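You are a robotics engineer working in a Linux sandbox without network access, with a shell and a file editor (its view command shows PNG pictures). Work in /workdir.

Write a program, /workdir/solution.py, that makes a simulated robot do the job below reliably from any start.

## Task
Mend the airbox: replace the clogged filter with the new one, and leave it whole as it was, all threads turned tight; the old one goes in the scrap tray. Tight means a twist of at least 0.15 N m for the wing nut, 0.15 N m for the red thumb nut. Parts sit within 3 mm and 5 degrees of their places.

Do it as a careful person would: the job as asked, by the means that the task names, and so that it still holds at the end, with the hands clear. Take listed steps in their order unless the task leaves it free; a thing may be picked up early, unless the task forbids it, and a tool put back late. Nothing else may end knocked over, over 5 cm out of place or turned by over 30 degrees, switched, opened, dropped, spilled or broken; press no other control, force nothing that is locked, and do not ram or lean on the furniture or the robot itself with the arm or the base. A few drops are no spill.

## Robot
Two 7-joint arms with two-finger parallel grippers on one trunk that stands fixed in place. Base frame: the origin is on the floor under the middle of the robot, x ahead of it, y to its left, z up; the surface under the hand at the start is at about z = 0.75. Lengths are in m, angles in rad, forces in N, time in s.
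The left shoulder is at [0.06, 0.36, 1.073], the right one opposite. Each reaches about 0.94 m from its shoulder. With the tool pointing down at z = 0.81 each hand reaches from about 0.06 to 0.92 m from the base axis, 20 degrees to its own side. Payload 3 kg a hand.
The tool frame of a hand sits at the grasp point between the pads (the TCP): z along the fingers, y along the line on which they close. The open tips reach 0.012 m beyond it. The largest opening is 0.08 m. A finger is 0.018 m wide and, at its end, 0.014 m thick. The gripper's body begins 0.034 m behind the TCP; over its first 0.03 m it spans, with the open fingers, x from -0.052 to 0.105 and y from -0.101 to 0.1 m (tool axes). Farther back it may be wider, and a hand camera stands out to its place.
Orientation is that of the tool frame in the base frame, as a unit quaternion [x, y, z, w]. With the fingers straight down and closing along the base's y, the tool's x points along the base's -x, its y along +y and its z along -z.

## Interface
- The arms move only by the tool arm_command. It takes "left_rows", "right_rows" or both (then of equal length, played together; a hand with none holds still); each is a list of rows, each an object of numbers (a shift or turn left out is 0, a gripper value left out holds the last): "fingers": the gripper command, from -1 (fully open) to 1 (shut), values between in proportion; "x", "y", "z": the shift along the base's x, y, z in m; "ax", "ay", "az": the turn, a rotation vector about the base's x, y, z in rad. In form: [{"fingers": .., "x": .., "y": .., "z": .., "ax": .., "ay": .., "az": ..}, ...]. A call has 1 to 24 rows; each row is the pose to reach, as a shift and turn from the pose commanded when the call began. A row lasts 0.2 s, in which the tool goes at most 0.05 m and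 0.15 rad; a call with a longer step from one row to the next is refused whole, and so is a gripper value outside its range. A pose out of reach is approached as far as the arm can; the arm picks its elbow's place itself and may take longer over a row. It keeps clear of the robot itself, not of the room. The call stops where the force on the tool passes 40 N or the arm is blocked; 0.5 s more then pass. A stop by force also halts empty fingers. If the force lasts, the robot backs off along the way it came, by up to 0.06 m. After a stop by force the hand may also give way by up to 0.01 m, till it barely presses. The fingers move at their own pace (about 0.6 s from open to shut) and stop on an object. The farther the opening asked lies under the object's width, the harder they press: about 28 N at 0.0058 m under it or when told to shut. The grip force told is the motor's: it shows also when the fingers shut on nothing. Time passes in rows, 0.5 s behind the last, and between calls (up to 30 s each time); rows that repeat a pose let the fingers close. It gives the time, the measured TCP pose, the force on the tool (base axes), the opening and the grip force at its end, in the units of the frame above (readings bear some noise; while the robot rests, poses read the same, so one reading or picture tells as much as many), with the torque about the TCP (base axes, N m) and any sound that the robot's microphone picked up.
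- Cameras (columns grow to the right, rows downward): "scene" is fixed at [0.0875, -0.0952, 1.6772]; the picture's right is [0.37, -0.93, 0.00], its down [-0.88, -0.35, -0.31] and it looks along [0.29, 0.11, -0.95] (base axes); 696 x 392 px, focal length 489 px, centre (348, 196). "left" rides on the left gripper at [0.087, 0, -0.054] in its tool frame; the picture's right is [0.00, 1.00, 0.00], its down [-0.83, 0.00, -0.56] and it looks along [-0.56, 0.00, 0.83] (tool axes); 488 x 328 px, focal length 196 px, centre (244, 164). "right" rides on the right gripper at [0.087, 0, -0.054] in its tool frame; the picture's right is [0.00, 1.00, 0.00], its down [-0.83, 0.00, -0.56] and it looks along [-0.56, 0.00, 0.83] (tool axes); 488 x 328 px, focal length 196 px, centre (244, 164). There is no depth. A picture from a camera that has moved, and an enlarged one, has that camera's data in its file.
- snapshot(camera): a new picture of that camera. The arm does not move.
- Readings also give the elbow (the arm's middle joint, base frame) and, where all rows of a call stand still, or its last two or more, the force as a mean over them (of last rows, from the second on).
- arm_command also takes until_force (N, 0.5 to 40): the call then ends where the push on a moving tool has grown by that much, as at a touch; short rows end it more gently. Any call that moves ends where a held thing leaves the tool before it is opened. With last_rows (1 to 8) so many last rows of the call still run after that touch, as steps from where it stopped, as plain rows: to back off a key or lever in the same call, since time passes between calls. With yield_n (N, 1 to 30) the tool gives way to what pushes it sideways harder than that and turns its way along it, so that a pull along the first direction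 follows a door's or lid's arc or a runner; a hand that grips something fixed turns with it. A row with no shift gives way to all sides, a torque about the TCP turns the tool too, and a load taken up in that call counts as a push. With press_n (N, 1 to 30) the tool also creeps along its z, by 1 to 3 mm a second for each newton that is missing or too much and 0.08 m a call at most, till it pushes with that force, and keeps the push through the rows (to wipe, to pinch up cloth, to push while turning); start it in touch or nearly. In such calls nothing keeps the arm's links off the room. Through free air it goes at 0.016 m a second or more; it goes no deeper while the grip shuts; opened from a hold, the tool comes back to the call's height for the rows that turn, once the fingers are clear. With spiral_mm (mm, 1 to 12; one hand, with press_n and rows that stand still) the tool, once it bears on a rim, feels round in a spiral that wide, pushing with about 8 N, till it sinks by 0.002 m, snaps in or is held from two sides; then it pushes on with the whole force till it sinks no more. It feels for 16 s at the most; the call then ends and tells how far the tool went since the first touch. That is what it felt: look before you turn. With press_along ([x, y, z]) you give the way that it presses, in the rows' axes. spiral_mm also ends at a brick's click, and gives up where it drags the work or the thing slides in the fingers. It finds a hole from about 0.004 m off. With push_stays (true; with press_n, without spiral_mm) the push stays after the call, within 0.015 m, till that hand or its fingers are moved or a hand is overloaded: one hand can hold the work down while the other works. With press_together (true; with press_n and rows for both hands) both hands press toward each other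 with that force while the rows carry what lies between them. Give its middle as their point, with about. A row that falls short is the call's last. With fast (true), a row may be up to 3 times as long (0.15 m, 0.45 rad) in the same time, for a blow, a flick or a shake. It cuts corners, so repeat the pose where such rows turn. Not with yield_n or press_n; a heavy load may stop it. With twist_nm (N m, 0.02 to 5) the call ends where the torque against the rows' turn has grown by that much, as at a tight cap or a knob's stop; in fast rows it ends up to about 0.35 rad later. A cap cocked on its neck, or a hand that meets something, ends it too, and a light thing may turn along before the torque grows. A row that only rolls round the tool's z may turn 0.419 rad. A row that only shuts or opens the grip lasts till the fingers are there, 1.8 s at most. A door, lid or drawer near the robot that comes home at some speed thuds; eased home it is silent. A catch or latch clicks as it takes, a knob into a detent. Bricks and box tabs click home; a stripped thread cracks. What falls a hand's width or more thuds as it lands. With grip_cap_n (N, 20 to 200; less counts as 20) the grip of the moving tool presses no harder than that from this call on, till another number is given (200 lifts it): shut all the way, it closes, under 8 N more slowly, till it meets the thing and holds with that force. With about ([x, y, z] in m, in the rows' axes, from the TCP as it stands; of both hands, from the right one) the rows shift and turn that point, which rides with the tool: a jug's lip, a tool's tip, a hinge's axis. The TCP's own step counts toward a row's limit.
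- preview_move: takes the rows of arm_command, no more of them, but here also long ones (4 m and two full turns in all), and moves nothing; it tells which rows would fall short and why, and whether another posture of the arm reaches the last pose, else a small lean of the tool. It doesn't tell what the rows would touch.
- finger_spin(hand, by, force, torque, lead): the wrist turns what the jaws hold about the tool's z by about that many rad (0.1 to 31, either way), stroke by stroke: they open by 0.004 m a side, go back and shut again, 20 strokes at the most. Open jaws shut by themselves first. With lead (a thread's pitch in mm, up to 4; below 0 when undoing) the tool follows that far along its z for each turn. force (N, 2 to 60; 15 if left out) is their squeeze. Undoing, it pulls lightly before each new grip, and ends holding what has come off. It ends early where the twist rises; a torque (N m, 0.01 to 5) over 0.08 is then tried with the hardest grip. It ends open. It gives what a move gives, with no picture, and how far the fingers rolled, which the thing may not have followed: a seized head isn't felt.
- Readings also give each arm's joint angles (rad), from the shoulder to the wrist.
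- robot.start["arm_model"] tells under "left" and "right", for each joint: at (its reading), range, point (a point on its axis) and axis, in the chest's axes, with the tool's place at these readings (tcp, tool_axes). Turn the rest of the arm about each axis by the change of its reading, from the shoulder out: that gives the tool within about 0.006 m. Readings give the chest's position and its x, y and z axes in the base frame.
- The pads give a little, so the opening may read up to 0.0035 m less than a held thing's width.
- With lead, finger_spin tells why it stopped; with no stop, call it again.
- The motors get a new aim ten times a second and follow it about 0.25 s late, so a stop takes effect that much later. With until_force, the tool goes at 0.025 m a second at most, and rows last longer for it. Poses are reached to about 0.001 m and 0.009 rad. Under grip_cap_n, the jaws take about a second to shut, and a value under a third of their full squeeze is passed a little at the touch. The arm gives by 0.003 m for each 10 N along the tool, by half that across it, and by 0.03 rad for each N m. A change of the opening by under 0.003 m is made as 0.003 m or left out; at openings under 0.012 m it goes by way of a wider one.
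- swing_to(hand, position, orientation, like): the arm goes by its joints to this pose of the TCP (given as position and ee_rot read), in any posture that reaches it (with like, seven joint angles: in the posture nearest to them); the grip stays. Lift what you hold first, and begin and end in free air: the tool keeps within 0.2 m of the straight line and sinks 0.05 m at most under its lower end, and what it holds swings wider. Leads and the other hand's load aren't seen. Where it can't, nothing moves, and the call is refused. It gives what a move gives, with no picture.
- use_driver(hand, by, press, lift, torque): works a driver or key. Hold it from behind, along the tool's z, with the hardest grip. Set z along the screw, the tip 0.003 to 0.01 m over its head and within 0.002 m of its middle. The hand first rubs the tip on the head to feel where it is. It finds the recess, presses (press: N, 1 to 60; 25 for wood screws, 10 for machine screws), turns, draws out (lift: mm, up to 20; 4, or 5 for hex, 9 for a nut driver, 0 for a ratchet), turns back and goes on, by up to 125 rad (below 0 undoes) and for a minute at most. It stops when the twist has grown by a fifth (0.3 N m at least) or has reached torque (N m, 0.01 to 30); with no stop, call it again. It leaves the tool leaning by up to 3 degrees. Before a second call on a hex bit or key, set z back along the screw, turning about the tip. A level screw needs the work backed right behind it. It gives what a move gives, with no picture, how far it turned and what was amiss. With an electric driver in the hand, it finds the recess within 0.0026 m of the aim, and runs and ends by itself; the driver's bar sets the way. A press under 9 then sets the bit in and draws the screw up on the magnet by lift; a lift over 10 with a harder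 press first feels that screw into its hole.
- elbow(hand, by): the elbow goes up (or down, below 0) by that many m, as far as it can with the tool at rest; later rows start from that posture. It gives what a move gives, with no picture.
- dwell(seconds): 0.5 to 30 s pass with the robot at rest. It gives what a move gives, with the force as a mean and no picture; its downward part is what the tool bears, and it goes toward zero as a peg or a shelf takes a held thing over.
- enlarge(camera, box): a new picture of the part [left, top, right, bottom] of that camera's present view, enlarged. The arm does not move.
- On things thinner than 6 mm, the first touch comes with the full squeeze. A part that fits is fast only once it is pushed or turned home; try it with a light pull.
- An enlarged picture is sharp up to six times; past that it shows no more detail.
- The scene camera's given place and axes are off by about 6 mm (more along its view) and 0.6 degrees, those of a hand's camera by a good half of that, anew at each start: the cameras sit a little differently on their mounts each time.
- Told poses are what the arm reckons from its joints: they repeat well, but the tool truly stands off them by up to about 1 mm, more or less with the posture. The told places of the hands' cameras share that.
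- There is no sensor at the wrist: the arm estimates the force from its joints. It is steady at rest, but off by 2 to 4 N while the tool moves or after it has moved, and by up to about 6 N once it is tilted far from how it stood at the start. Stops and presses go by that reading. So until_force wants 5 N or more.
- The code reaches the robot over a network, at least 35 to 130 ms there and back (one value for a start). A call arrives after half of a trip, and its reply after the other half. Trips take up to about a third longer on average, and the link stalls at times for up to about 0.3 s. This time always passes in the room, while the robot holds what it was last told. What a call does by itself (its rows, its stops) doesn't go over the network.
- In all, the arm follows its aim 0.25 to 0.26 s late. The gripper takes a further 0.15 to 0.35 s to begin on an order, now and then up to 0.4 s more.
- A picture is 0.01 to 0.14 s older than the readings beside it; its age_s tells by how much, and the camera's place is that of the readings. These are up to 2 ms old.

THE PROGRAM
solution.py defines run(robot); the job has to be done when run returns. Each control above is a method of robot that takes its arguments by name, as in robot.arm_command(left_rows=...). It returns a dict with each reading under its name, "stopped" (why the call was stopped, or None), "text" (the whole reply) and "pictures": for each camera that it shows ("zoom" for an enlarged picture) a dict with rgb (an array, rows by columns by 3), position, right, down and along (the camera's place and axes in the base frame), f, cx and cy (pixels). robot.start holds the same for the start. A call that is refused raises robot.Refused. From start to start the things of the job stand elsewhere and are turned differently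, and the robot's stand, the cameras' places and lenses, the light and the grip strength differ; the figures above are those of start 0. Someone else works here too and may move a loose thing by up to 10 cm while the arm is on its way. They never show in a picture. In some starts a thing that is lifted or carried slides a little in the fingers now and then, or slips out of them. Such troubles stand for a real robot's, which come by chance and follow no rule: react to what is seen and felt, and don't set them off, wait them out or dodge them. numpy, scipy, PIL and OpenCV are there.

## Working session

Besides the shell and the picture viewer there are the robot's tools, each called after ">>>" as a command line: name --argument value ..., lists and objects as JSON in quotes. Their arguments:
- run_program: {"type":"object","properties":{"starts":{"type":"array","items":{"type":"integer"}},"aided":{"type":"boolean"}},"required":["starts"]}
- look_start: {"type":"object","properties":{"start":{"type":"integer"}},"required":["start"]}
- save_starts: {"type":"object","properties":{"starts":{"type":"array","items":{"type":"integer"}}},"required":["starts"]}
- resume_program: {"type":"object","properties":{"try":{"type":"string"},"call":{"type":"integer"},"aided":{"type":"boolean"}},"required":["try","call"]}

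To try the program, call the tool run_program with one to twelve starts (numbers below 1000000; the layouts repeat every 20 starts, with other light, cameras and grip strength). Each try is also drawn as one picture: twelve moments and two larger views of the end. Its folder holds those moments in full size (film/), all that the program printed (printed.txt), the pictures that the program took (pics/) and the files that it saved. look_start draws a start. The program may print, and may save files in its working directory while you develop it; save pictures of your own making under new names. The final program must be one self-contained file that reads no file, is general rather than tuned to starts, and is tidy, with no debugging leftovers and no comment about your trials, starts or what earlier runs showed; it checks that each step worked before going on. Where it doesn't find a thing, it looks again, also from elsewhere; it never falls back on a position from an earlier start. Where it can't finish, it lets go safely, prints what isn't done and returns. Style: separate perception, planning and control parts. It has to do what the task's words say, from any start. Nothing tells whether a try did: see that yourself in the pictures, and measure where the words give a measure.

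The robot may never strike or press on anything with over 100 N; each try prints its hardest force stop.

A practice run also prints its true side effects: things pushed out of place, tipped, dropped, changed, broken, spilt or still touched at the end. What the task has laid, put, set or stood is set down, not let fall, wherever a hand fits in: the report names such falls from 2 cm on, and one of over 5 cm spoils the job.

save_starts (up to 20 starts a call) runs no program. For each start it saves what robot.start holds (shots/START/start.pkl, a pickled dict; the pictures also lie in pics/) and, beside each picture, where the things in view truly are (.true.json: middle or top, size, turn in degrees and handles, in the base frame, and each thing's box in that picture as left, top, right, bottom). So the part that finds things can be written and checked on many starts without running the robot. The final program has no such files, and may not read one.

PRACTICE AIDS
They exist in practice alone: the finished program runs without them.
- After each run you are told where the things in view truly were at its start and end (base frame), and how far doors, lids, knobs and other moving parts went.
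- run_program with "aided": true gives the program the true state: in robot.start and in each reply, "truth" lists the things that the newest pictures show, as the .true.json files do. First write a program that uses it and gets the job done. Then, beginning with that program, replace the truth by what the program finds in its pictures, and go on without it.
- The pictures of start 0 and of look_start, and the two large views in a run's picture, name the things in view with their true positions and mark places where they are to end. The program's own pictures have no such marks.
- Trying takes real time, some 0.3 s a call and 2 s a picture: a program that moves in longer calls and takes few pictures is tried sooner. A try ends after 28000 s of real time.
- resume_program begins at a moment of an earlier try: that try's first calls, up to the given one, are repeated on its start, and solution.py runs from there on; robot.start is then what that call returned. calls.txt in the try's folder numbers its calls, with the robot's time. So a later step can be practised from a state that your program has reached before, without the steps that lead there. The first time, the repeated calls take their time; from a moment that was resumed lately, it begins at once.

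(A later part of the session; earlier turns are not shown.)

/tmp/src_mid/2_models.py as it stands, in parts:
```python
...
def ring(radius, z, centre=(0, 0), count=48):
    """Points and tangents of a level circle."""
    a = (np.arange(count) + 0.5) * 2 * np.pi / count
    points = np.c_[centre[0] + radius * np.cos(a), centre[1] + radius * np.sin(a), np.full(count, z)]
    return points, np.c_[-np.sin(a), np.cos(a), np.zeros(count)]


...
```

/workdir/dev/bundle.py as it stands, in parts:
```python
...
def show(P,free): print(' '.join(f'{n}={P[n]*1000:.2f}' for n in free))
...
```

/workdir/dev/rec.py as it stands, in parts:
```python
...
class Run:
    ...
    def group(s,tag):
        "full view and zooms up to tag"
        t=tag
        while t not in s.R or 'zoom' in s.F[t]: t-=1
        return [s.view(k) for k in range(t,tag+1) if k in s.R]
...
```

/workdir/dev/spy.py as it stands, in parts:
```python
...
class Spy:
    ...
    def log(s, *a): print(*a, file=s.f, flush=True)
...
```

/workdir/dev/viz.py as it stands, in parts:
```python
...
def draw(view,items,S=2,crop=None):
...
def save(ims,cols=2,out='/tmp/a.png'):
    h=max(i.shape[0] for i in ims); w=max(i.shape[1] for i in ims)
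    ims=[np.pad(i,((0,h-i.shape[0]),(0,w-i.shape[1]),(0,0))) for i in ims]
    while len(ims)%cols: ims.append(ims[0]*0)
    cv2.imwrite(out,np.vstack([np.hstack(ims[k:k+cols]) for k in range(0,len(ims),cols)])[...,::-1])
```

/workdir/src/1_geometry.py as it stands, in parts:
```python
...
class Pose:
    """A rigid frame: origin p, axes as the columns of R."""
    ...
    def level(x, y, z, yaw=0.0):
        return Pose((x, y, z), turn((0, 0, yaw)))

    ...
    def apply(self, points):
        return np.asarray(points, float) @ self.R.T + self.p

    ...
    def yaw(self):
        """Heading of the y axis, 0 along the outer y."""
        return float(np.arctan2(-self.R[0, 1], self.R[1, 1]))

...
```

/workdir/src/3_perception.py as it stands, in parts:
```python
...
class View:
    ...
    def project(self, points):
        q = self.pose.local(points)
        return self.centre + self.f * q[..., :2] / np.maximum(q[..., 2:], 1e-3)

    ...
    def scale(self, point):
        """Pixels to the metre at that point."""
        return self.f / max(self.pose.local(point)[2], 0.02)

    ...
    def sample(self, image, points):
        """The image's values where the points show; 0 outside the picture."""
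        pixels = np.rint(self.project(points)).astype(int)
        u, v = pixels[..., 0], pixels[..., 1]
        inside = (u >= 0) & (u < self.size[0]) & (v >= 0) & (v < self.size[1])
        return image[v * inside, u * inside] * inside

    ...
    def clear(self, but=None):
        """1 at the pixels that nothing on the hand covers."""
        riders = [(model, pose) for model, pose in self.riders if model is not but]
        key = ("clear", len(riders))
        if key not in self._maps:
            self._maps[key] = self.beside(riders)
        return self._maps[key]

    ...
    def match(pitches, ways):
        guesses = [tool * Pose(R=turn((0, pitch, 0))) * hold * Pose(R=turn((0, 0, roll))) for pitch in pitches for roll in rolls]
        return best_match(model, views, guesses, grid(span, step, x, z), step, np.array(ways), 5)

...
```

```bash
cd /workdir && cat > dev/lg.sh <<'EOF'
# usage: lg.sh run from to
awk -v a=$2 -v b=$3 '{ if (match($0,/(^  |[A-Za-z] )c[0-9]+/)) { s=substr($0,RSTART,RLENGTH); sub(/.*c/,"",s); n=s+0 } if (n>=a && n<=b) print }' runs/$1/log.txt | sed -E "s/\{'hand'.*\} p/SWING p/; s/\{'until_force': ([0-9]+)\}/uf\1/; s/ Mz[-0-9.]+//; s/STOP row ([0-9]+) : /STOP\1 /; s/force on tool changed by as much.*/touch/; s/, /,/g" | cut -c1-${4:-165}
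EOF
sh dev/lg.sh 025_start43 72 108; echo; sh dev/lg.sh 025_start43 508 530 | cut -c1-140;  echo; sh dev/lg.sh 025_start48 520 545 | grep -v "^  c"
```

```text
  c72 t133 n1  p[0.2782,0.3383,0.8013] y0.00 F[0.9,-1.4,0.5] w0.0223 g42.8 q0.9,0.3  
  c73 t134 n7 uf7 p[0.2783,0.3387,0.7694] y0.00 F[2.1,-0.3,1.9] w0.0223 g43.1 q1.0,0.3  
  c74 t136 n5 uf6 p[0.2784,0.3391,0.7658] y0.00 F[2.2,-0.9,3.9] w0.0223 g42.9 q1.0,0.3  
down c74 right thumb nut -0.0002 [0.278,0.339,0.764,0.0,0.0] 0.0044
  c75 t137 n1  p[0.2785,0.3386,0.7639] y0.00 F[1.1,-1.4,1.1] w0.0363 g0.0 q1.0,0.3  
  c76 t139 n4  p[0.2782,0.3386,0.8096] y0.00 F[0.4,-0.1,-1.3] w0.0363 g0.1 q0.9,0.3  
sight c78 right thumb nut at[0.2684,0.3391,0.75] yaw0.2 err[-11.64   0.06   0.  ] tyaw22.0 tilt0 0.4459
HUNT c78 right thumb nut
  c79 t141 n6  p[0.2784,0.3382,0.9694] y0.00 F[0.2,-0.8,0.2] w0.0363 g0.0 q0.7,0.3  
  c80 t142 n3  p[0.2763,0.3386,0.9705] y0.01 F[0.0,-1.7,0.1] w0.0363 g0.1 q0.8,0.4  
clues c82 right thumb nut [[0.281,0.339,0.759]] T([0.28,0.339,0.759],-68.0,0) H([0.369,0.044],-92.0)
  c83 t143 n1  p[0.2855,0.339,0.9704] y0.01 F[0.1,-1.3,0.7] w0.0363 g0.1 q0.8,0.4  
  c84 t144 n4  p[0.2851,0.339,0.8516] y0.01 F[0.1,-1.5,0.2] w0.0363 g0.0 q1.0,0.4  
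  c87 t147 n8  p[0.2622,0.3062,0.8507] y1.05 F[0.2,-1.0,0.0] w0.0363 g0.2 q1.0,0.5  
  c88 t150 n8  p[0.2771,0.3381,0.8506] y1.97 F[-0.3,-1.0,-0.6] w0.0363 g0.1 q1.4,1.3  
  c89 t151 n1  p[0.2771,0.3381,0.8507] y1.97 F[-0.3,-1.0,-0.5] w0.0363 g0.1 q1.4,1.3  
  c90 t152 n1  p[0.2771,0.3382,0.8507] y1.97 F[-0.4,-1.0,-0.6] w0.0363 g0.0 q1.4,1.3  
  c91 t156 n19  p[0.3557,0.2958,0.8517] y-0.53 F[0.6,-0.2,0.9] w0.0363 g0.0 q1.4,1.3  
examined c93 right thumb nut at[0.2788,0.3385,0.75] yaw2.5 err[-1.2  -0.53  0.  ] tyaw22.0 tilt0 0.0000 [0.2807,0.3392,0.759] 0.7065
STEP c93 2
  c94 t161 n5  p[0.3564,0.2959,0.9908] y-0.52 F[-0.2,-1.1,1.3] w0.0363 g0.1 q1.2,1.4  
  c95 t164 n12  p[0.3074,0.0601,0.9903] y-0.15 F[0.2,-0.3,0.0] w0.0363 g0.0 q1.0,1.7 STOP10 arm was blocked (forearm on something outside); com 
  c96 t165 n4  p[0.3037,0.0547,0.9908] y-0.14 F[0.1,-1.3,0.5] w0.0363 g0.0 q1.0,1.7 STOP2 arm was blocked (forearm on something outside); comm 
  c97 t166 n4  p[0.3012,0.0537,0.9913] y-0.13 F[-0.3,-0.4,0.6] w0.0363 g0.0 q0.9,1.7 STOP2 arm was blocked; commanded pose is now measured one 
  c98 t169 n3 uf15 p[0.3011,0.0534,1.0312] y-0.13 F[0.5,-0.8,0.1] w0.0363 g0.1 q0.9,1.8  
  c99 t170 n4  p[0.2978,0.0311,1.0311] y-0.10 F[-0.2,-1.3,-1.5] w0.0363 g0.1 q1.0,1.9 STOP3 arm was blocked; commanded pose is now measured one 
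  c100 t171 n3  p[0.2947,0.0287,1.0316] y-0.09 F[0.2,0.8,0.0] w0.0363 g0.1 q0.9,1.9 STOP2 arm was blocked (forearm on something outside); comm 
  c101 t172 n3  p[0.2892,-0.0447,1.0318] y-0.00 F[0.7,-0.1,1.2] w0.0363 g0.1 q1.0,2.0  
  c102 t174 n2  p[0.289,-0.0443,0.9895] y-0.00 F[-0.1,-1.0,0.6] w0.0363 g0.1 q1.0,1.9  
  c103 t177 n0 SWING p[0.2888,-0.0439,0.99] y0.00 F[0.9,-0.5,0.6] w0.0363 g0.0 q-0.4,0.4  
straightened c103 [ 0.58 -0.39  0.37  2.68  0.19  0.84  0.8 ]
  c104 t179 n7  p[0.3573,0.1257,0.9909] y-0.04 F[0.4,-0.8,-0.6] w0.0363 g0.1 q0.2,0.5  
  c105 t180 n4  p[0.3574,0.1258,0.8853] y-0.04 F[0.1,-0.2,0.8] w0.0363 g0.1 q0.4,0.4  
sight c107 left thumb nut at[0.3562,0.1238,0.824] yaw-2.1 err[-1.78 -1.17  0.  ] tyaw-2.0 tilt0 0.4524
HUNT c107 left thumb nut
  c108 t182 n5  p[0.3573,0.125,1.0261] y-0.04 F[-0.3,0.3,0.4] w0.0363 g0.1 q0.1,0.5  

  c508 t899 n2  p[0.3555,0.0452,0.8423] y0.73 F[0.2,-0.8,7.7] w0.0112 g42.7 q0.3,0.1  
step c509 wing nut 0.3500 0.2060 0.1800 7.7000 0.8423 T([0.356,0.045,0.835],-114.0,0) H([0.37,0.045],-89.0)
  c510 t900 n2  p[0.3555,0.0451,0.8423] y0.66 F[0.3,-0.4,7.7] w0.0112 g42.8 q0.3,0.1  
step c511 wing nut 0.2800 0.3292 0.1400 7.7000 0.8423 T([0.356,0.045,0.835],-118.0,0) H([0.37,0.045],-89.0)
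  c512 t901 n2  p[0.3553,0.0451,0.8423] y0.59 F[2.3,1.4,6.1] w0.0112 g42.9 q0.3,0.1  
step c513 wing nut 0.2100 0.2774 0.3400 6.1000 0.8423 T([0.355,0.045,0.835],-122.0,0) H([0.37,0.045],-89.0)
  c514 t902 n2  p[0.3552,0.045,0.8423] y0.52 F[0.2,0.1,6.6] w0.0112 g43.4 q0.3,0.1  
step c515 wing nut 0.1400 0.4033 0.3600 6.6000 0.8423 T([0.355,0.045,0.835],-125.0,0) H([0.369,0.045],-89.0)
  c516 t903 n1  p[0.3548,0.0447,0.8424] y0.51 F[0.6,2.1,0.7] w0.0112 g43.6 q0.3,0.1  
done c517 wing nut 0.3027 T([0.355,0.045,0.835],-126.0,0) H([0.369,0.045],-89.0)
  c518 t904 n1  p[0.3543,0.0444,0.8424] y0.51 F[0.0,1.0,0.0] w0.0462 g0.0 q0.3,0.1  
  c519 t905 n4  p[0.3536,0.0444,0.8877] y0.51 F[-0.1,-0.4,-0.4] w0.0462 g0.0 q0.2,0.1  
  c520 t907 n4  p[0.3536,0.0446,0.99] y0.51 F[-0.4,-0.6,-0.8] w0.0462 g0.1 q-0.0,0.1  
  c521 t908 n4  p[0.2892,-0.0439,0.9899] y0.00 F[1.2,0.6,0.2] w0.0462 g0.1 q-0.4,0.1  
  c522 t909 n0 SWING p[0.2893,-0.0449,0.9894] y-0.00 F[0.4,0.9,0.2] w0.0462 g0.2 q-0.4,0.0  
straightened c522 [ 0.9  -0.37  0.04  2.69  0.02  0.82  0.93]
TROUBLE c522 Traceback (most recent call last):
  File "solution.py",line 1978,in run
    to_do[0][1]()
    ~~~~~~~~~~~^^
  File "solution.py",line 1946,in put_on
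    twist = self.spanner.screw_down(part)
  File "solution.py",line 1908,in screw_down
    seated = self.leave(nut) < 0.0015
             ~~~~~~~~~~^^^^^
  File "solution.py",line 1807,in leave
    self.handler.hover_over(nut)
    ~~~~~~~~~~~~~~~~~~~~~~~^^^^^
  File "solution.py",line 1575,in hover_over
    return grips[self.pilot.travel_to_any([backed(grip,HOVER) for grip in grips])]
                 ~~~~~~~~~~~~~~~~~~~~~~~~^^^^^^^^^^^^^^^^^^^^^^^^^^^^^^^^^^^^^^^^^
  File "solution.py",line 1353,in travel_to_any
    raise Blocked
<run_path>.Blocked: no safe way for the hand


sight c524 cover at[0.4255,-0.3669,0.75] yaw0.2 err[0.52 0.1  0.  ] tyaw0.0 tilt0 0.6868
grip c525 cover [0.426,-0.367,0.77,0.003,0.0]
sight c533 housing at[0.4721,-0.1098,0.75] yaw-24.4 err[-18.18   2.44   0.  ] tyaw-11.0 tilt0 0.6475
STALE c535 housing [ 0.47 -0.11] -> [0.503,-0.118,0.795] -101.0 0
sight c537 housing at[0.4827,-0.1136,0.75] yaw-16.2 err[-6.87  0.45  0.  ] tyaw-11.0 tilt0 0.4430
HUNT c537 housing
sight c542 housing at[0.5819,-0.1028,0.75] yaw-90.3 err[78.86  1.19  0.  ] tyaw-11.0 tilt0 0.2694
sight c544 housing at[0.5635,0.0079,0.75] yaw56.2 err[ 68.26 137.54   0.  ] tyaw-11.0 tilt0 0.1825
```

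```bash
cd /workdir && cat > dev/show.py <<'EOF'
import sys; sys.path.insert(0,'/workdir/dev')
from rec import *
# usage: show.py run:tag[:thing] ...   draws the group of views ending at tag, with the logged pose
ims=[]
for a in sys.argv[1:]:
    run,tag,*rest=a.split(':'); r=Run(run); tag=int(tag); items=[]
    for l in r.log:
        m=re.match(rf'(sight|rise|hold) c{tag} (.*?) at(\[.*?\]) yaw([-\d.]+)',l)
        if m: items=[(THINGS[m[2]].model,Pose.level(*eval(m[3]),np.radians(float(m[4]))))]
    vs=r.group(tag)
    if rest: vs=[vs[int(k)] for k in rest[0].split(',')]
    ims+=[draw(v,items,1) for v in vs]
save(ims,3)
EOF
python3 dev/show.py 025_start48:533 025_start43:78 025_start43:107:1 025_start50:76 025_start48:121:1
```

```text
(no output)
```

View /tmp/a.png

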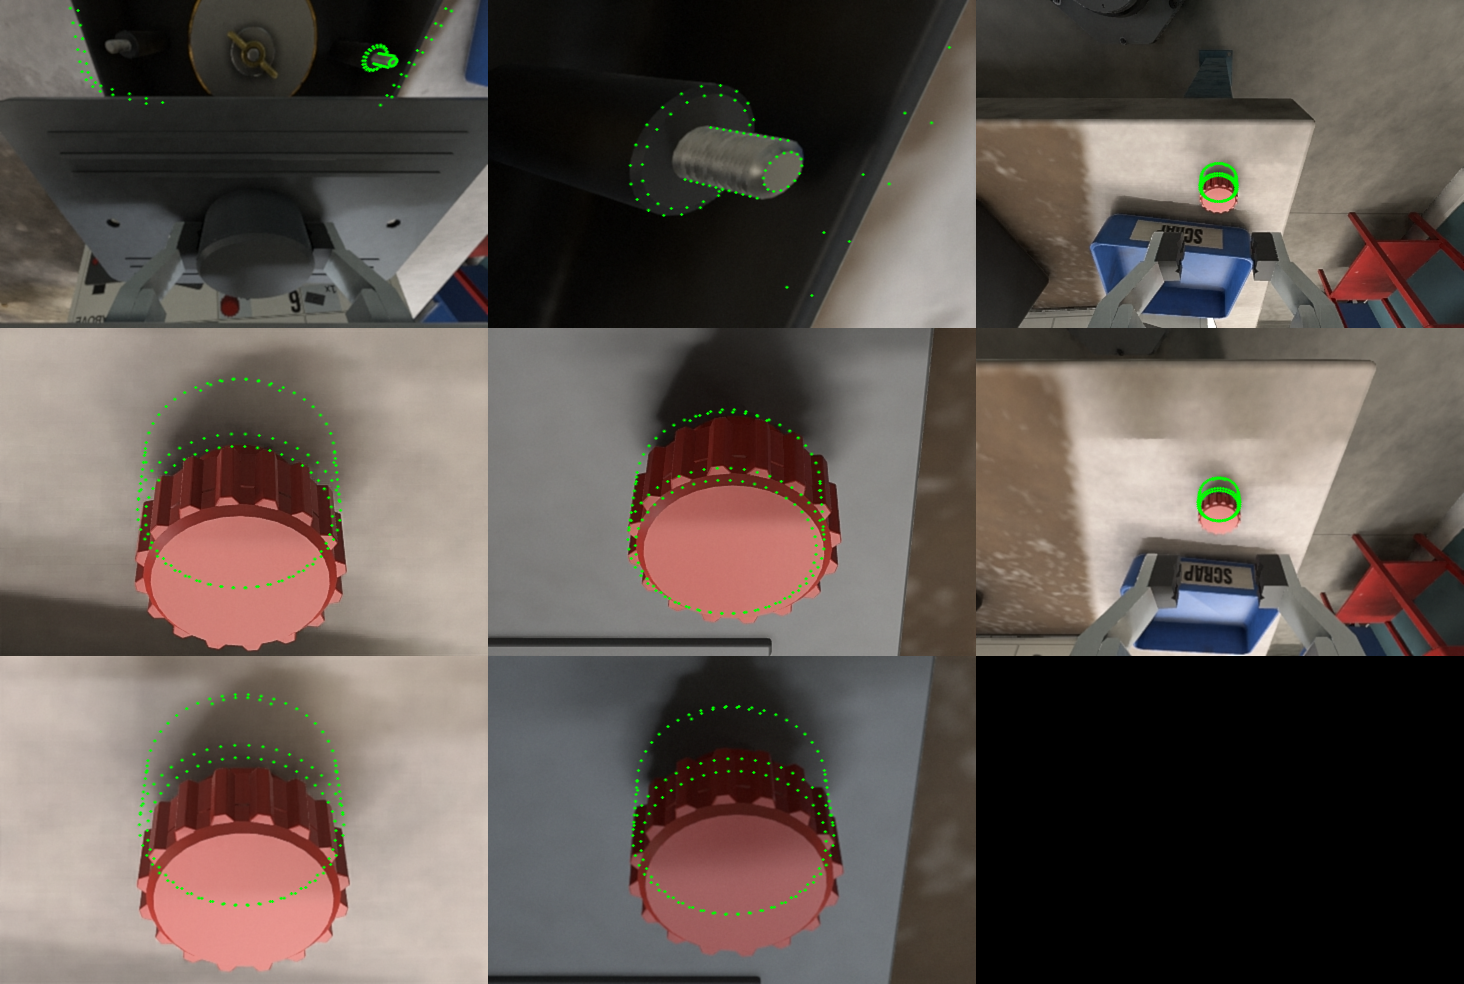

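```bash
cd /workdir && cat > dev/t23.py <<'EOF'
import sys; sys.path.insert(0,'/workdir/dev')
from rec import *
from multiprocessing import Pool
def feats(v):
    r,g,b=np.log(cv2.GaussianBlur(v.rgb.astype(np.float32),(0,0),0.7)+6).transpose(2,0,1); red,yel=r-g,g-b
    return dict(red=red-0.4*np.maximum(yel,0),brass=yel-red,yellow=yel-0.5*red)
def job(d):
    r=Run(d); out={}
    for l in r.log:
        m=re.match(r'sight c(\d+) (.*?) at(\[.*?\]) yaw([-\d.]+) err\[(.*?)\].* tilt0 ([\d.]+)',l)
        if not m or not THINGS[m[2]].model.tint or m[2]=='scrap tray': continue
        th=THINGS[m[2]]; e=np.array([float(x) for x in m[5].split()])
        if np.abs(e).max()>15: continue
        p=Pose.level(*(np.array(eval(m[3]))-e/1e3*(np.abs(e).max()>3)),np.radians(float(m[4]))); v=r.group(int(m[1]))[-1]; f=feats(v)[th.model.tint]
        ins=np.zeros(f.shape,np.uint8); cv2.fillConvexPoly(ins,cv2.convexHull(v.project(p.apply(th.model.hull)).astype(np.int32)),1)
        dist=cv2.distanceTransform(1-ins,cv2.DIST_L2,3)/v.scale(p.p); band=(dist>.002)&(dist<.006)&(v.clear()>0)
        pts=th.model.paint if th.model.tint!='red' else np.vstack([ring(q,.018,count=8)[0] for q in(.003,.007)])
        out.setdefault(th.model.tint,[]).append((np.percentile(v.sample(f,p.apply(pts)),25),np.percentile(f[band],90)))
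    return d[5:],{k:(np.min(np.array(a)[:,0]),np.median(np.array(a)[:,0]),np.max(np.array(a)[:,1])) for k,a in out.items()}
if __name__=='__main__':
    with Pool(2) as p:
        for d,o in p.map(job,sorted(glob.glob('runs/02[35]_start*'))): print(d,' | '.join(f'{k} {a[0]:.2f} {a[1]:.2f} bg {a[2]:.2f}' for k,a in sorted(o.items())))
EOF
python3 dev/t23.py; grep -h "^examined.*\(thumb\|wing\)" runs/025_start4[0127]/log.txt | cut -c1-150 | head -20
```

```text
023_start17 brass 0.41 0.44 bg 0.34 | red 0.55 0.63 bg 0.11 | yellow 0.86 0.89 bg 0.24
023_start23 red 0.56 0.56 bg 0.03
023_start30 brass 0.42 0.49 bg 0.36 | red 0.52 0.58 bg 0.13 | yellow 0.85 0.94 bg 0.31
023_start31 brass 0.45 0.46 bg 0.11 | red 0.61 0.66 bg 0.12 | yellow 0.94 0.97 bg 0.30
023_start32 brass 0.30 0.42 bg 0.07 | red 0.63 0.74 bg 0.12 | yellow 0.86 0.93 bg 0.37
023_start33 brass 0.39 0.50 bg 0.24 | red 0.52 0.55 bg 0.14 | yellow 0.82 0.85 bg 0.20
023_start34 brass 0.40 0.41 bg 0.13 | red 0.68 0.78 bg 0.11 | yellow 0.90 0.94 bg 0.21
023_start35 brass 0.43 0.49 bg 0.37 | red 0.62 0.67 bg 0.13 | yellow 0.90 0.93 bg 0.30
023_start36 brass 0.48 0.54 bg 0.39 | red 0.57 0.65 bg 0.10 | yellow 0.91 0.93 bg 0.30
023_start37 brass 0.42 0.48 bg 0.40 | red 0.47 0.50 bg 0.09 | yellow 0.78 0.80 bg 0.44
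023_start38 brass 0.45 0.54 bg 0.36 | red 0.58 0.66 bg 0.15 | yellow 0.93 0.95 bg 0.34
023_start39 brass 0.46 0.51 bg 0.19 | red 0.56 0.61 bg 0.08 | yellow 0.95 0.97 bg 0.27
025_start40 brass 0.44 0.50 bg 0.32 | red 0.63 0.70 bg 0.16 | yellow 0.96 1.02 bg 0.38
025_start41 brass 0.45 0.50 bg 0.39 | red 0.58 0.71 bg 0.13 | yellow 0.96 1.01 bg 0.31
025_start42 brass 0.43 0.46 bg 0.12 | red 0.57 0.61 bg 0.16 | yellow 0.90 0.93 bg 0.38
025_start43 brass 0.42 0.54 bg 0.38 | red 0.44 0.48 bg 0.10 | yellow 0.81 0.84 bg 0.30
025_start44 brass 0.42 0.44 bg 0.32 | red 0.65 0.69 bg 0.10 | yellow 0.92 0.94 bg 0.32
025_start45 brass 0.40 0.41 bg 0.06 | red 0.60 0.64 bg 0.14
025_start46 red 0.48 0.56 bg 0.06
025_start47 brass 0.47 0.51 bg 0.25 | red 0.49 0.60 bg 0.10 | yellow 0.91 0.92 bg 0.31
025_start48 brass 0.48 0.55 bg 0.31 | red 0.47 0.49 bg 0.12 | yellow 0.80 0.84 bg 0.35
025_start49 brass 0.41 0.47 bg 0.11 | red 0.60 0.68 bg 0.12 | yellow 0.84 0.90 bg 0.35
025_start50 red 0.43 0.51 bg 0.12
025_start51 brass 0.46 0.49 bg 0.10 | red 0.58 0.64 bg 0.11 | yellow 0.96 0.96 bg 0.13
examined c496 right thumb nut at[0.52, -0.3182, 0.7612] yaw-29.0 err[ 0.81 -0.51  1.26] tyaw-13.0 tilt83 1.4556 [0.53, -0.3235, 0.759] 0.7134
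examined c519 right thumb nut at[0.4008, -0.2203, 0.7466] yaw-7.0 err[ 1.76 -1.58 -5.51] tyaw146.0 tilt62 0.1252 [0.3999, -0.2245, 0.759] 0.6574
examined c551 right thumb nut at[0.3965, -0.267, 0.7614] yaw-79.0 err[-0.79  4.21  0.09] tyaw170.0 tilt62 1.6036 [0.3996, -0.2602, 0.759] 0.5764
examined c456 right thumb nut at[0.4204, -0.0358, 0.8239] yaw0.9 err[-0.62  0.17 -0.06] tyaw-5.0 tilt0 0.0000 [0.4218, -0.0345, 0.8348] 0.7762
examined c485 right thumb nut at[0.4117, -0.0765, 0.8338] yaw163.5 err[ 12.08   6.07 -26.96] tyaw-17.0 tilt0 1.5407 [0.4114, -0.0794, 0.8348] 0.5410
examined c500 right thumb nut at[0.4107, -0.0826, 0.8309] yaw158.6 err[ 11.32   0.72 -30.47] tyaw-17.0 tilt0 1.6113 [0.4162, -0.0635, 0.8347] 0.5511
examined c522 right thumb nut at[0.4065, -0.0834, 0.8424] yaw139.4 err[  8.7    2.41 -17.66] tyaw-17.0 tilt0 1.4695 [0.4131, -0.0737, 0.8331] 0.5361
examined c534 right thumb nut at[0.3917, -0.0797, 0.8514] yaw-1.4 err[ 0.19  0.65 -0.64] tyaw-17.0 tilt0 0.0703 [0.3755, -0.0723, 0.8618] 0.7734
examined c320 wing nut at[0.5331, -0.2183, 0.75] yaw-93.8 err[ 0.12 -0.3   0.  ] tyaw266.0 tilt0 0.0000 [0.5333, -0.2175, 0.758] 0.7229
examined c347 wing nut at[0.4815, -0.2914, 0.75] yaw-108.3 err[0.54 0.61 0.  ] tyaw251.0 tilt0 0.0000 [0.4815, -0.2919, 0.758] 0.6783
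examined c410 wing nut at[0.4263, -0.0852, 0.8251] yaw-77.0 err[-23.52  -0.86  10.03] tyaw88.0 tilt0 0.1504 [0.4431, -0.1025, 0.8412] 0.3997
examined c422 wing nut at[0.5233, -0.1166, 0.8227] yaw166.6 err[ 65.63 -30.94  -4.42] tyaw88.0 tilt0 2.1115 [0.5058, -0.1094, 0.8287] 0.5492
examined c428 wing nut at[0.5, -0.1219, 0.8278] yaw-12.9 err[ 56.73 -39.71   6.07] tyaw88.0 tilt0 1.4113 [0.4978, -0.1414, 0.8287] 0.5085
examined c439 wing nut at[0.5215, -0.1211, 0.8235] yaw166.0 err[ 63.85 -35.58  -3.69] tyaw88.0 tilt0 2.1205 [0.4968, -0.12, 0.8286] 0.5521
examined c85 right thumb nut at[0.3919, 0.1306, 0.75] yaw10.5 err[0.92 0.63 0.  ] tyaw18.0 tilt0 0.0000 [0.3918, 0.1298, 0.759] 0.7312
examined c112 right thumb nut at[0.344, 0.1842, 0.75] yaw0.4 err[-0.    0.19  0.  ] tyaw68.0 tilt0 0.0000 [0.3441, 0.1841, 0.759] 0.7873
examined c163 left thumb nut at[0.3612, 0.249, 0.75] yaw5.6 err[ 0.21 -0.04  0.  ] tyaw3.0 tilt0 0.0000 [0.3619, 0.249, 0.759] 0.7895
```

```bash
cd /workdir; wc -l src/*.py dev/*.py; cat src/1_geometry.py src/2_models.py
```

```text
    77 src/1_geometry.py
   226 src/2_models.py
   383 src/3_perception.py
   442 src/4_planning.py
   229 src/5_control.py
   632 src/6_job.py
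    38 dev/bundle.py
    23 dev/drop.py
    24 dev/e.py
     9 dev/ed.py
    14 dev/io_.py
    55 dev/lib.py
     5 dev/models0.py
    14 dev/mont.py
    20 dev/ortho.py
     2 dev/percept.py
    26 dev/rec.py
    13 dev/show.py
    93 dev/spy.py
     7 dev/st.py
    28 dev/sum.py
    25 dev/t1.py
     7 dev/t10.py
    17 dev/t11.py
    21 dev/t12.py
    33 dev/t13.py
    12 dev/t14.py
    10 dev/t15.py
    11 dev/t16.py
    15 dev/t17.py
    10 dev/t18.py
    28 dev/t19.py
    18 dev/t2.py
    20 dev/t20.py
    20 dev/t21.py
    18 dev/t22.py
    22 dev/t23.py
    22 dev/t3.py
    25 dev/t4.py
    20 dev/t5.py
    21 dev/t6.py
    13 dev/t7.py
     8 dev/t8.py
    45 dev/t9.py
     8 dev/tw.py
    15 dev/viz.py
    17 dev/x1.py
    13 dev/x2.py
  2854 total
from contextlib import suppress
from functools import partial
from itertools import product

import cv2
import numpy as np
from scipy.spatial import cKDTree
from scipy.spatial.transform import Rotation

# ----------------------------------------------------------------------------
# Geometry
# ----------------------------------------------------------------------------


def turn(vector):
    """Rotation matrix of a rotation vector."""
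    return cv2.Rodrigues(np.asarray(vector, float))[0]


def turn_vector(matrix):
    return Rotation.from_matrix(matrix).as_rotvec()


def wrap(angle, period=2 * np.pi):
    return (angle + period / 2) % period - period / 2


class Pose:
    """A rigid frame: origin p, axes as the columns of R."""

    def __init__(self, p=(0, 0, 0), R=None):
        self.p = np.array(p, float)
        self.R = np.eye(3) if R is None else np.array(R, float)

    @staticmethod
    def level(x, y, z, yaw=0.0):
        return Pose((x, y, z), turn((0, 0, yaw)))

    def __mul__(self, other):
        return Pose(self.p + self.R @ other.p, self.R @ other.R)

    def inverse(self):
        return Pose(-self.R.T @ self.p, self.R.T)

    def apply(self, points):
        return np.asarray(points, float) @ self.R.T + self.p

    def local(self, points):
        return (np.asarray(points, float) - self.p) @ self.R

    def moved(self, shift=(0, 0, 0), spin=(0, 0, 0)):
        """Shifted along, and turned in place about, the outer axes."""
        return Pose(self.p + shift, turn(spin) @ self.R)

    @property
    def yaw(self):
        """Heading of the y axis, 0 along the outer y."""
        return float(np.arctan2(-self.R[0, 1], self.R[1, 1]))

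    @property
    def tilt(self):
        return float(np.arccos(np.clip(self.R[2, 2], -1, 1)))


DOWN = np.diag([-1.0, 1.0, -1.0])
UP = np.array([0.0, 0.0, 1.0])


def hand_pose(position, yaw, pitch=0.0):
    """Fingers down, rolled to the yaw and pitched about their closing line; a pitch over 0 raises the camera."""
    return Pose(position, turn((0, 0, yaw)) @ turn((0, pitch, 0)) @ DOWN)


def pitch_of(hand):
    return float(np.arctan2(hand.R[2, 0], -hand.R[2, 2]))


# ----------------------------------------------------------------------------
# Part models: solids, and the edges that they show in a picture
# ----------------------------------------------------------------------------


def ring(radius, z, centre=(0, 0), count=48):
    """Points and tangents of a level circle."""
    a = (np.arange(count) + 0.5) * 2 * np.pi / count
    points = np.c_[centre[0] + radius * np.cos(a), centre[1] + radius * np.sin(a), np.full(count, z)]
    return points, np.c_[-np.sin(a), np.cos(a), np.zeros(count)]


def line(a, b, count=10):
    a, b = np.array(a, float), np.array(b, float)
    share = (np.arange(count) + 0.5) / count
    return a + share[:, None] * (b - a), np.tile((b - a) / np.linalg.norm(b - a), (count, 1))


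def joined(edges):
    return np.vstack([e[0] for e in edges]), np.vstack([e[1] for e in edges])


def outline(half_x, half_y, corner, z, count=30):
    """Points and tangents of a level rectangle with round corners."""
    x, y = half_x - corner, half_y - corner
    edges = [line((s * half_x, -y, z), (s * half_x, y, z), count) for s in (-1, 1)]
    edges += [line((-x, s * half_y, z), (x, s * half_y, z), count) for s in (-1, 1)]
    points, tangents = ring(corner, z, count=16)
    points[:, :2] += np.sign(points[:, :2]) * (x, y)
    return joined(edges + [(points, tangents)])


def corner_distance(beyond):
    """Distance from a solid, given how far a point lies beyond each of its faces."""
    return np.linalg.norm(np.maximum(beyond, 0), axis=-1) + np.minimum(beyond.max(-1), 0)


class Cylinder:
    def __init__(self, radius, low, high, centre=(0, 0), bore=0.0, flanks=0):
        self.radius, self.low, self.high, self.bore = radius, low, high, bore
        self.centre, self.flank_count = np.array(centre, float), flanks
        self.hull = np.vstack([ring(radius, z, centre, 16)[0] for z in (low, high)])

    def contains(self, q, grow):
        r = np.hypot(q[..., 0] - self.centre[0], q[..., 1] - self.centre[1])
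        inside = (r < self.radius + grow) & (q[..., 2] > self.low - grow) & (q[..., 2] < self.high + grow)
        return inside & (r >= self.bore - grow) if self.bore else inside

    def distance(self, q):
        out = np.hypot(q[..., 0] - self.centre[0], q[..., 1] - self.centre[1]) - self.radius
        return corner_distance(np.stack([out, np.maximum(q[..., 2] - self.high, self.low - q[..., 2])], -1))

    def flanks(self, eye):
        """The two straight lines of the outline as seen from the eye."""
        d = eye[:2] - self.centre
        if not self.flank_count or np.hypot(*d) < 1.5 * self.radius:
            return []
        spread = np.arccos(self.radius / np.hypot(*d))
        feet = [self.centre + self.radius * np.array([np.cos(a), np.sin(a)])
                for a in np.arctan2(d[1], d[0]) + np.array([-spread, spread])]
        return [line((*f, self.low), (*f, self.high), self.flank_count) for f in feet]


class Box:
    def __init__(self, low, high):
        self.low, self.high = np.minimum(low, high), np.maximum(low, high)
        self.hull = np.array(list(product(*zip(self.low, self.high))))

    def contains(self, q, grow):
        return ((q > self.low - grow) & (q < self.high + grow)).all(-1)

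    def distance(self, q):
        return corner_distance(np.maximum(self.low - q, q - self.high))

    def flanks(self, eye):
        return []


class Model:
    """A thing in its own frame, with the origin in the middle of its underside.

    symmetry is the least turn that leaves it alike (None if it is round);
    tint names its colour, which shows at the paint points;
    rests are the ways in which it may lie after a fall: (tilt, roll about its own axis, headings to try).
    """

    def __init__(self, solids, edges, symmetry=None, tint=None, paint=None, rests=()):
        self.solids, self.edges, self.rests = solids, joined(edges), rests
        self.symmetry, self.tint, self.paint = symmetry, tint, paint
        self.hull = np.vstack([solid.hull for solid in solids] or [self.edges[0]])
        self.height = self.hull[:, 2].max()
        self.radius = np.hypot(self.hull[:, 0], self.hull[:, 1]).max()
        self.middle = self.height / 2 * UP

    def lowest(self, pose):
        return pose.apply(self.hull)[:, 2].min()

    def lying_at(self, point, rests):
        """Poses with the middle at the point, for each of the rests."""
        attitudes = [turn(2 * np.pi * k / count * UP) @ turn((0, tilt, 0)) @ turn(roll * UP)
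                     for tilt, roll, count in rests for k in range(count)]
        return [Pose(point - axes @ self.middle, axes) for axes in attitudes]

    def hides(self, pose, points, eye, grow):
        """Which of the points this thing, at that pose, hides from the eye."""
        points, eye = pose.local(points), pose.local(eye)
        way = eye - points
        length = np.linalg.norm(way, axis=1, keepdims=True)
        steps = np.r_[np.arange(0.0008, 0.02, 0.0008), np.arange(0.02, 0.2, 0.0025)]
        q = points[:, None] + (way / length)[:, None] * np.minimum(steps, length)[..., None]
        hidden = np.zeros(len(points), bool)
        for solid in self.solids:
            hidden |= solid.contains(q, grow).any(1)
        return hidden

    def near_sight(self, pose, point, radius, eye):
        """Could this thing, at that pose, hide any of the ball round the point?"""
        way = eye - point
        share = np.clip((pose.p - point) @ way / (way @ way), 0, 1)
        return np.linalg.norm(point + share * way - pose.p) < radius + np.linalg.norm(self.hull, axis=1).max()

    def facing_edges(self, pose, eye):
        """The edge points and tangents (own frame) that the thing does not hide itself."""
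        flanks = [f for solid in self.solids for f in solid.flanks(pose.local(eye))]
        points, tangents = joined([self.edges] + flanks)
        keep = ~self.hides(pose, pose.apply(points), eye, -0.0003)
        return points[keep], tangents[keep]

    def seen_edges(self, pose, view):
        """Those of the facing edges that the view shows."""
        points, tangents = self.facing_edges(pose, view.pose.p)
        keep = view.shows(pose.apply(points))
        for other, where in view.blockers:
            if other is not self and keep.any() and other.near_sight(where, pose.p, self.radius + self.height, view.pose.p):
                keep[keep] = ~other.hides(where, pose.apply(points[keep]), view.pose.p, 0.0004)
        return points[keep], tangents[keep]


def fingers_model(opening):
    """Both fingers in the tool frame, as blocks that step outward toward the hand."""
    blocks = [(0.0, 0.015, -0.007, 0.0125), (0.003, 0.021, -0.013, -0.002),
              (0.006, 0.027, -0.022, -0.008), (0.003, 0.029, -0.045, -0.02)]
    solids = [Box((-0.0095, side * (opening / 2 + inner), back), (0.0095, side * (opening / 2 + outer), front))
              for side in (-1, 1) for inner, outer, back, front in blocks]
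    return Model(solids, [ring(0.001, 0)])


BENCH = 0.75
RIM = 0.07
STUD_Y = 0.08
SIDE_STUD_TOP = 0.086
MIDDLE_STUD_TOP = 0.09


def walls(half_x, half_y, thickness, height):
    return [Box((s * half_x, -half_y + 0.01, 0), (s * (half_x - thickness), half_y - 0.01, height)) for s in (-1, 1)] + \
           [Box((-half_x + 0.01, s * half_y, 0), (half_x - 0.01, s * (half_y - thickness), height)) for s in (-1, 1)]


def cover_model():
    solids = [Box((-0.067, -0.102, 0), (0.067, 0.102, 0.004)), Cylinder(0.027, 0.004, 0.03, flanks=8),
              Cylinder(0.025, 0.004, 0.032)]
    edges = [outline(0.07, 0.1048, 0.013, 0.004), ring(0.027, 0.004), ring(0.027, 0.03), ring(0.025, 0.032)]
    rests = [(0, 0, 72)] + [(tilt, roll, 48) for tilt in (0.2, 0.45) for roll in (0, np.pi / 2)]
    return Model(solids, edges, symmetry=np.pi, rests=rests)


def housing_model():
    solids, edges = walls(0.07, 0.105, 0.004, RIM), [outline(0.07, 0.105, 0.013, RIM, 16), outline(0.066, 0.101, 0.009, RIM, 16)]
    for centre in ((0, -STUD_Y), (0, STUD_Y)):
        solids += [Cylinder(0.003, 0.068, SIDE_STUD_TOP - 0.001, centre, flanks=12), Cylinder(0.0075, 0.004, 0.067, centre)]
        edges += [ring(0.002, SIDE_STUD_TOP, centre, 16), ring(0.0065, 0.068, centre, 20), ring(0.0075, 0.067, centre, 20)]
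    return Model(solids, edges, symmetry=np.pi)


def stud_model():
    """The free end of a stud, with the origin on its tip."""
    return Model([Cylinder(0.003, -0.011, -0.001, flanks=14)], [ring(0.002, 0, count=24)])


def thumb_nut_model():
    solids = [Cylinder(0.012, 0.006, 0.017, flanks=8), Cylinder(0.011, 0.006, 0.018), Cylinder(0.008, 0, 0.006, flanks=5)]
    edges = [ring(0.011, 0.018), ring(0.012, 0.017), ring(0.012, 0.006), ring(0.008, 0, count=32)]
    paint = np.vstack([ring(0.008, z, count=8)[0] for z in (0.009, 0.017)])
    return Model(solids, edges, tint="red", paint=paint, rests=[(0, 0, 1), (np.pi / 2, 0, 24), (np.pi, 0, 1)])


def wing_nut_model():
    solids = [Cylinder(0.0065, 0.0003, 0.0075, bore=0.0032, flanks=5)]
    edges = [ring(0.0065, 0.0075, count=24), ring(0.0032, 0.007, count=16), ring(0.0065, 0.0003, count=24)]
    for side in (-1, 1):
        solids.append(Box((-0.00075, side * 0.0056, 0.0029), (0.00075, side * 0.0169, 0.016)))
        for x in (-0.00075, 0.00075):
            corners = [(x, side * y, z) for y, z in ((0.0056, 0.0029), (0.0169, 0.0029), (0.0169, 0.016), (0.0056, 0.016))]
            edges += [line(a, b, 8) for a, b in zip(corners, corners[1:] + corners[:1])]
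    paint = np.array([(0, side * y, z) for side in (-1, 1) for y in (0.008, 0.014) for z in (0.006, 0.012)])
    rests = [(0, 0, 24), (2.16, 0, 24)] + [(np.pi / 2, roll, 24) for roll in (-0.38, 0, 0.38)]
    return Model(solids, edges, symmetry=np.pi, tint="brass", paint=paint, rests=rests)


def plate_model():
    solids = [Cylinder(0.0402, 0, 0.0026), Cylinder(0.0131, 0.003, 0.0146, flanks=5), Cylinder(0.0126, 0.003, 0.015)]
    edges = [ring(0.0402, 0.0026, count=72), ring(0.0131, 0.0026, count=32), ring(0.0131, 0.0146, count=32),
             ring(0.0126, 0.015, count=32), ring(0.004, 0.015, count=16)]
    return Model(solids, edges, rests=[(0, 0, 1), (0.2, 0, 8), (0.4, 0, 12), (0.6, 0, 16)])


def filter_model(tint=None):
    edges = [ring(0.0411, 0.058), ring(0.025, 0.058), ring(0.0411, 0.0545), ring(0.0411, 0)]
    return Model([Cylinder(0.0411, 0, 0.058, bore=0.025, flanks=8)], edges, tint=tint,
                 paint=ring(0.033, 0.058, count=16)[0], rests=[(0, 0, 1), (0.25, 0, 8), (np.pi / 2, 0, 36)])


def tray_model():
    paint = np.array([(x, y, 0.02) for x in np.linspace(-0.05, 0.05, 4) for y in np.linspace(-0.05, 0.05, 4)])
    return Model(walls(0.0625, 0.0625, 0.003, 0.03), [outline(0.0625, 0.0625, 0.008, 0.03, 16)],
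                 symmetry=np.pi / 2, tint="blue", paint=paint)


def leaflet_model():
    foot, top, side = np.array([-0.094, 0, 0]), np.array([0.092, 0, 0.265]), np.array([0, 0.21, 0])
    edges = [line(foot - side, foot + side, 40)]
    edges += [line(foot + s * side, (foot + top) / 2 + s * side, 20) for s in (-1, 1)]
    return Model([], edges, symmetry=2 * np.pi)
```

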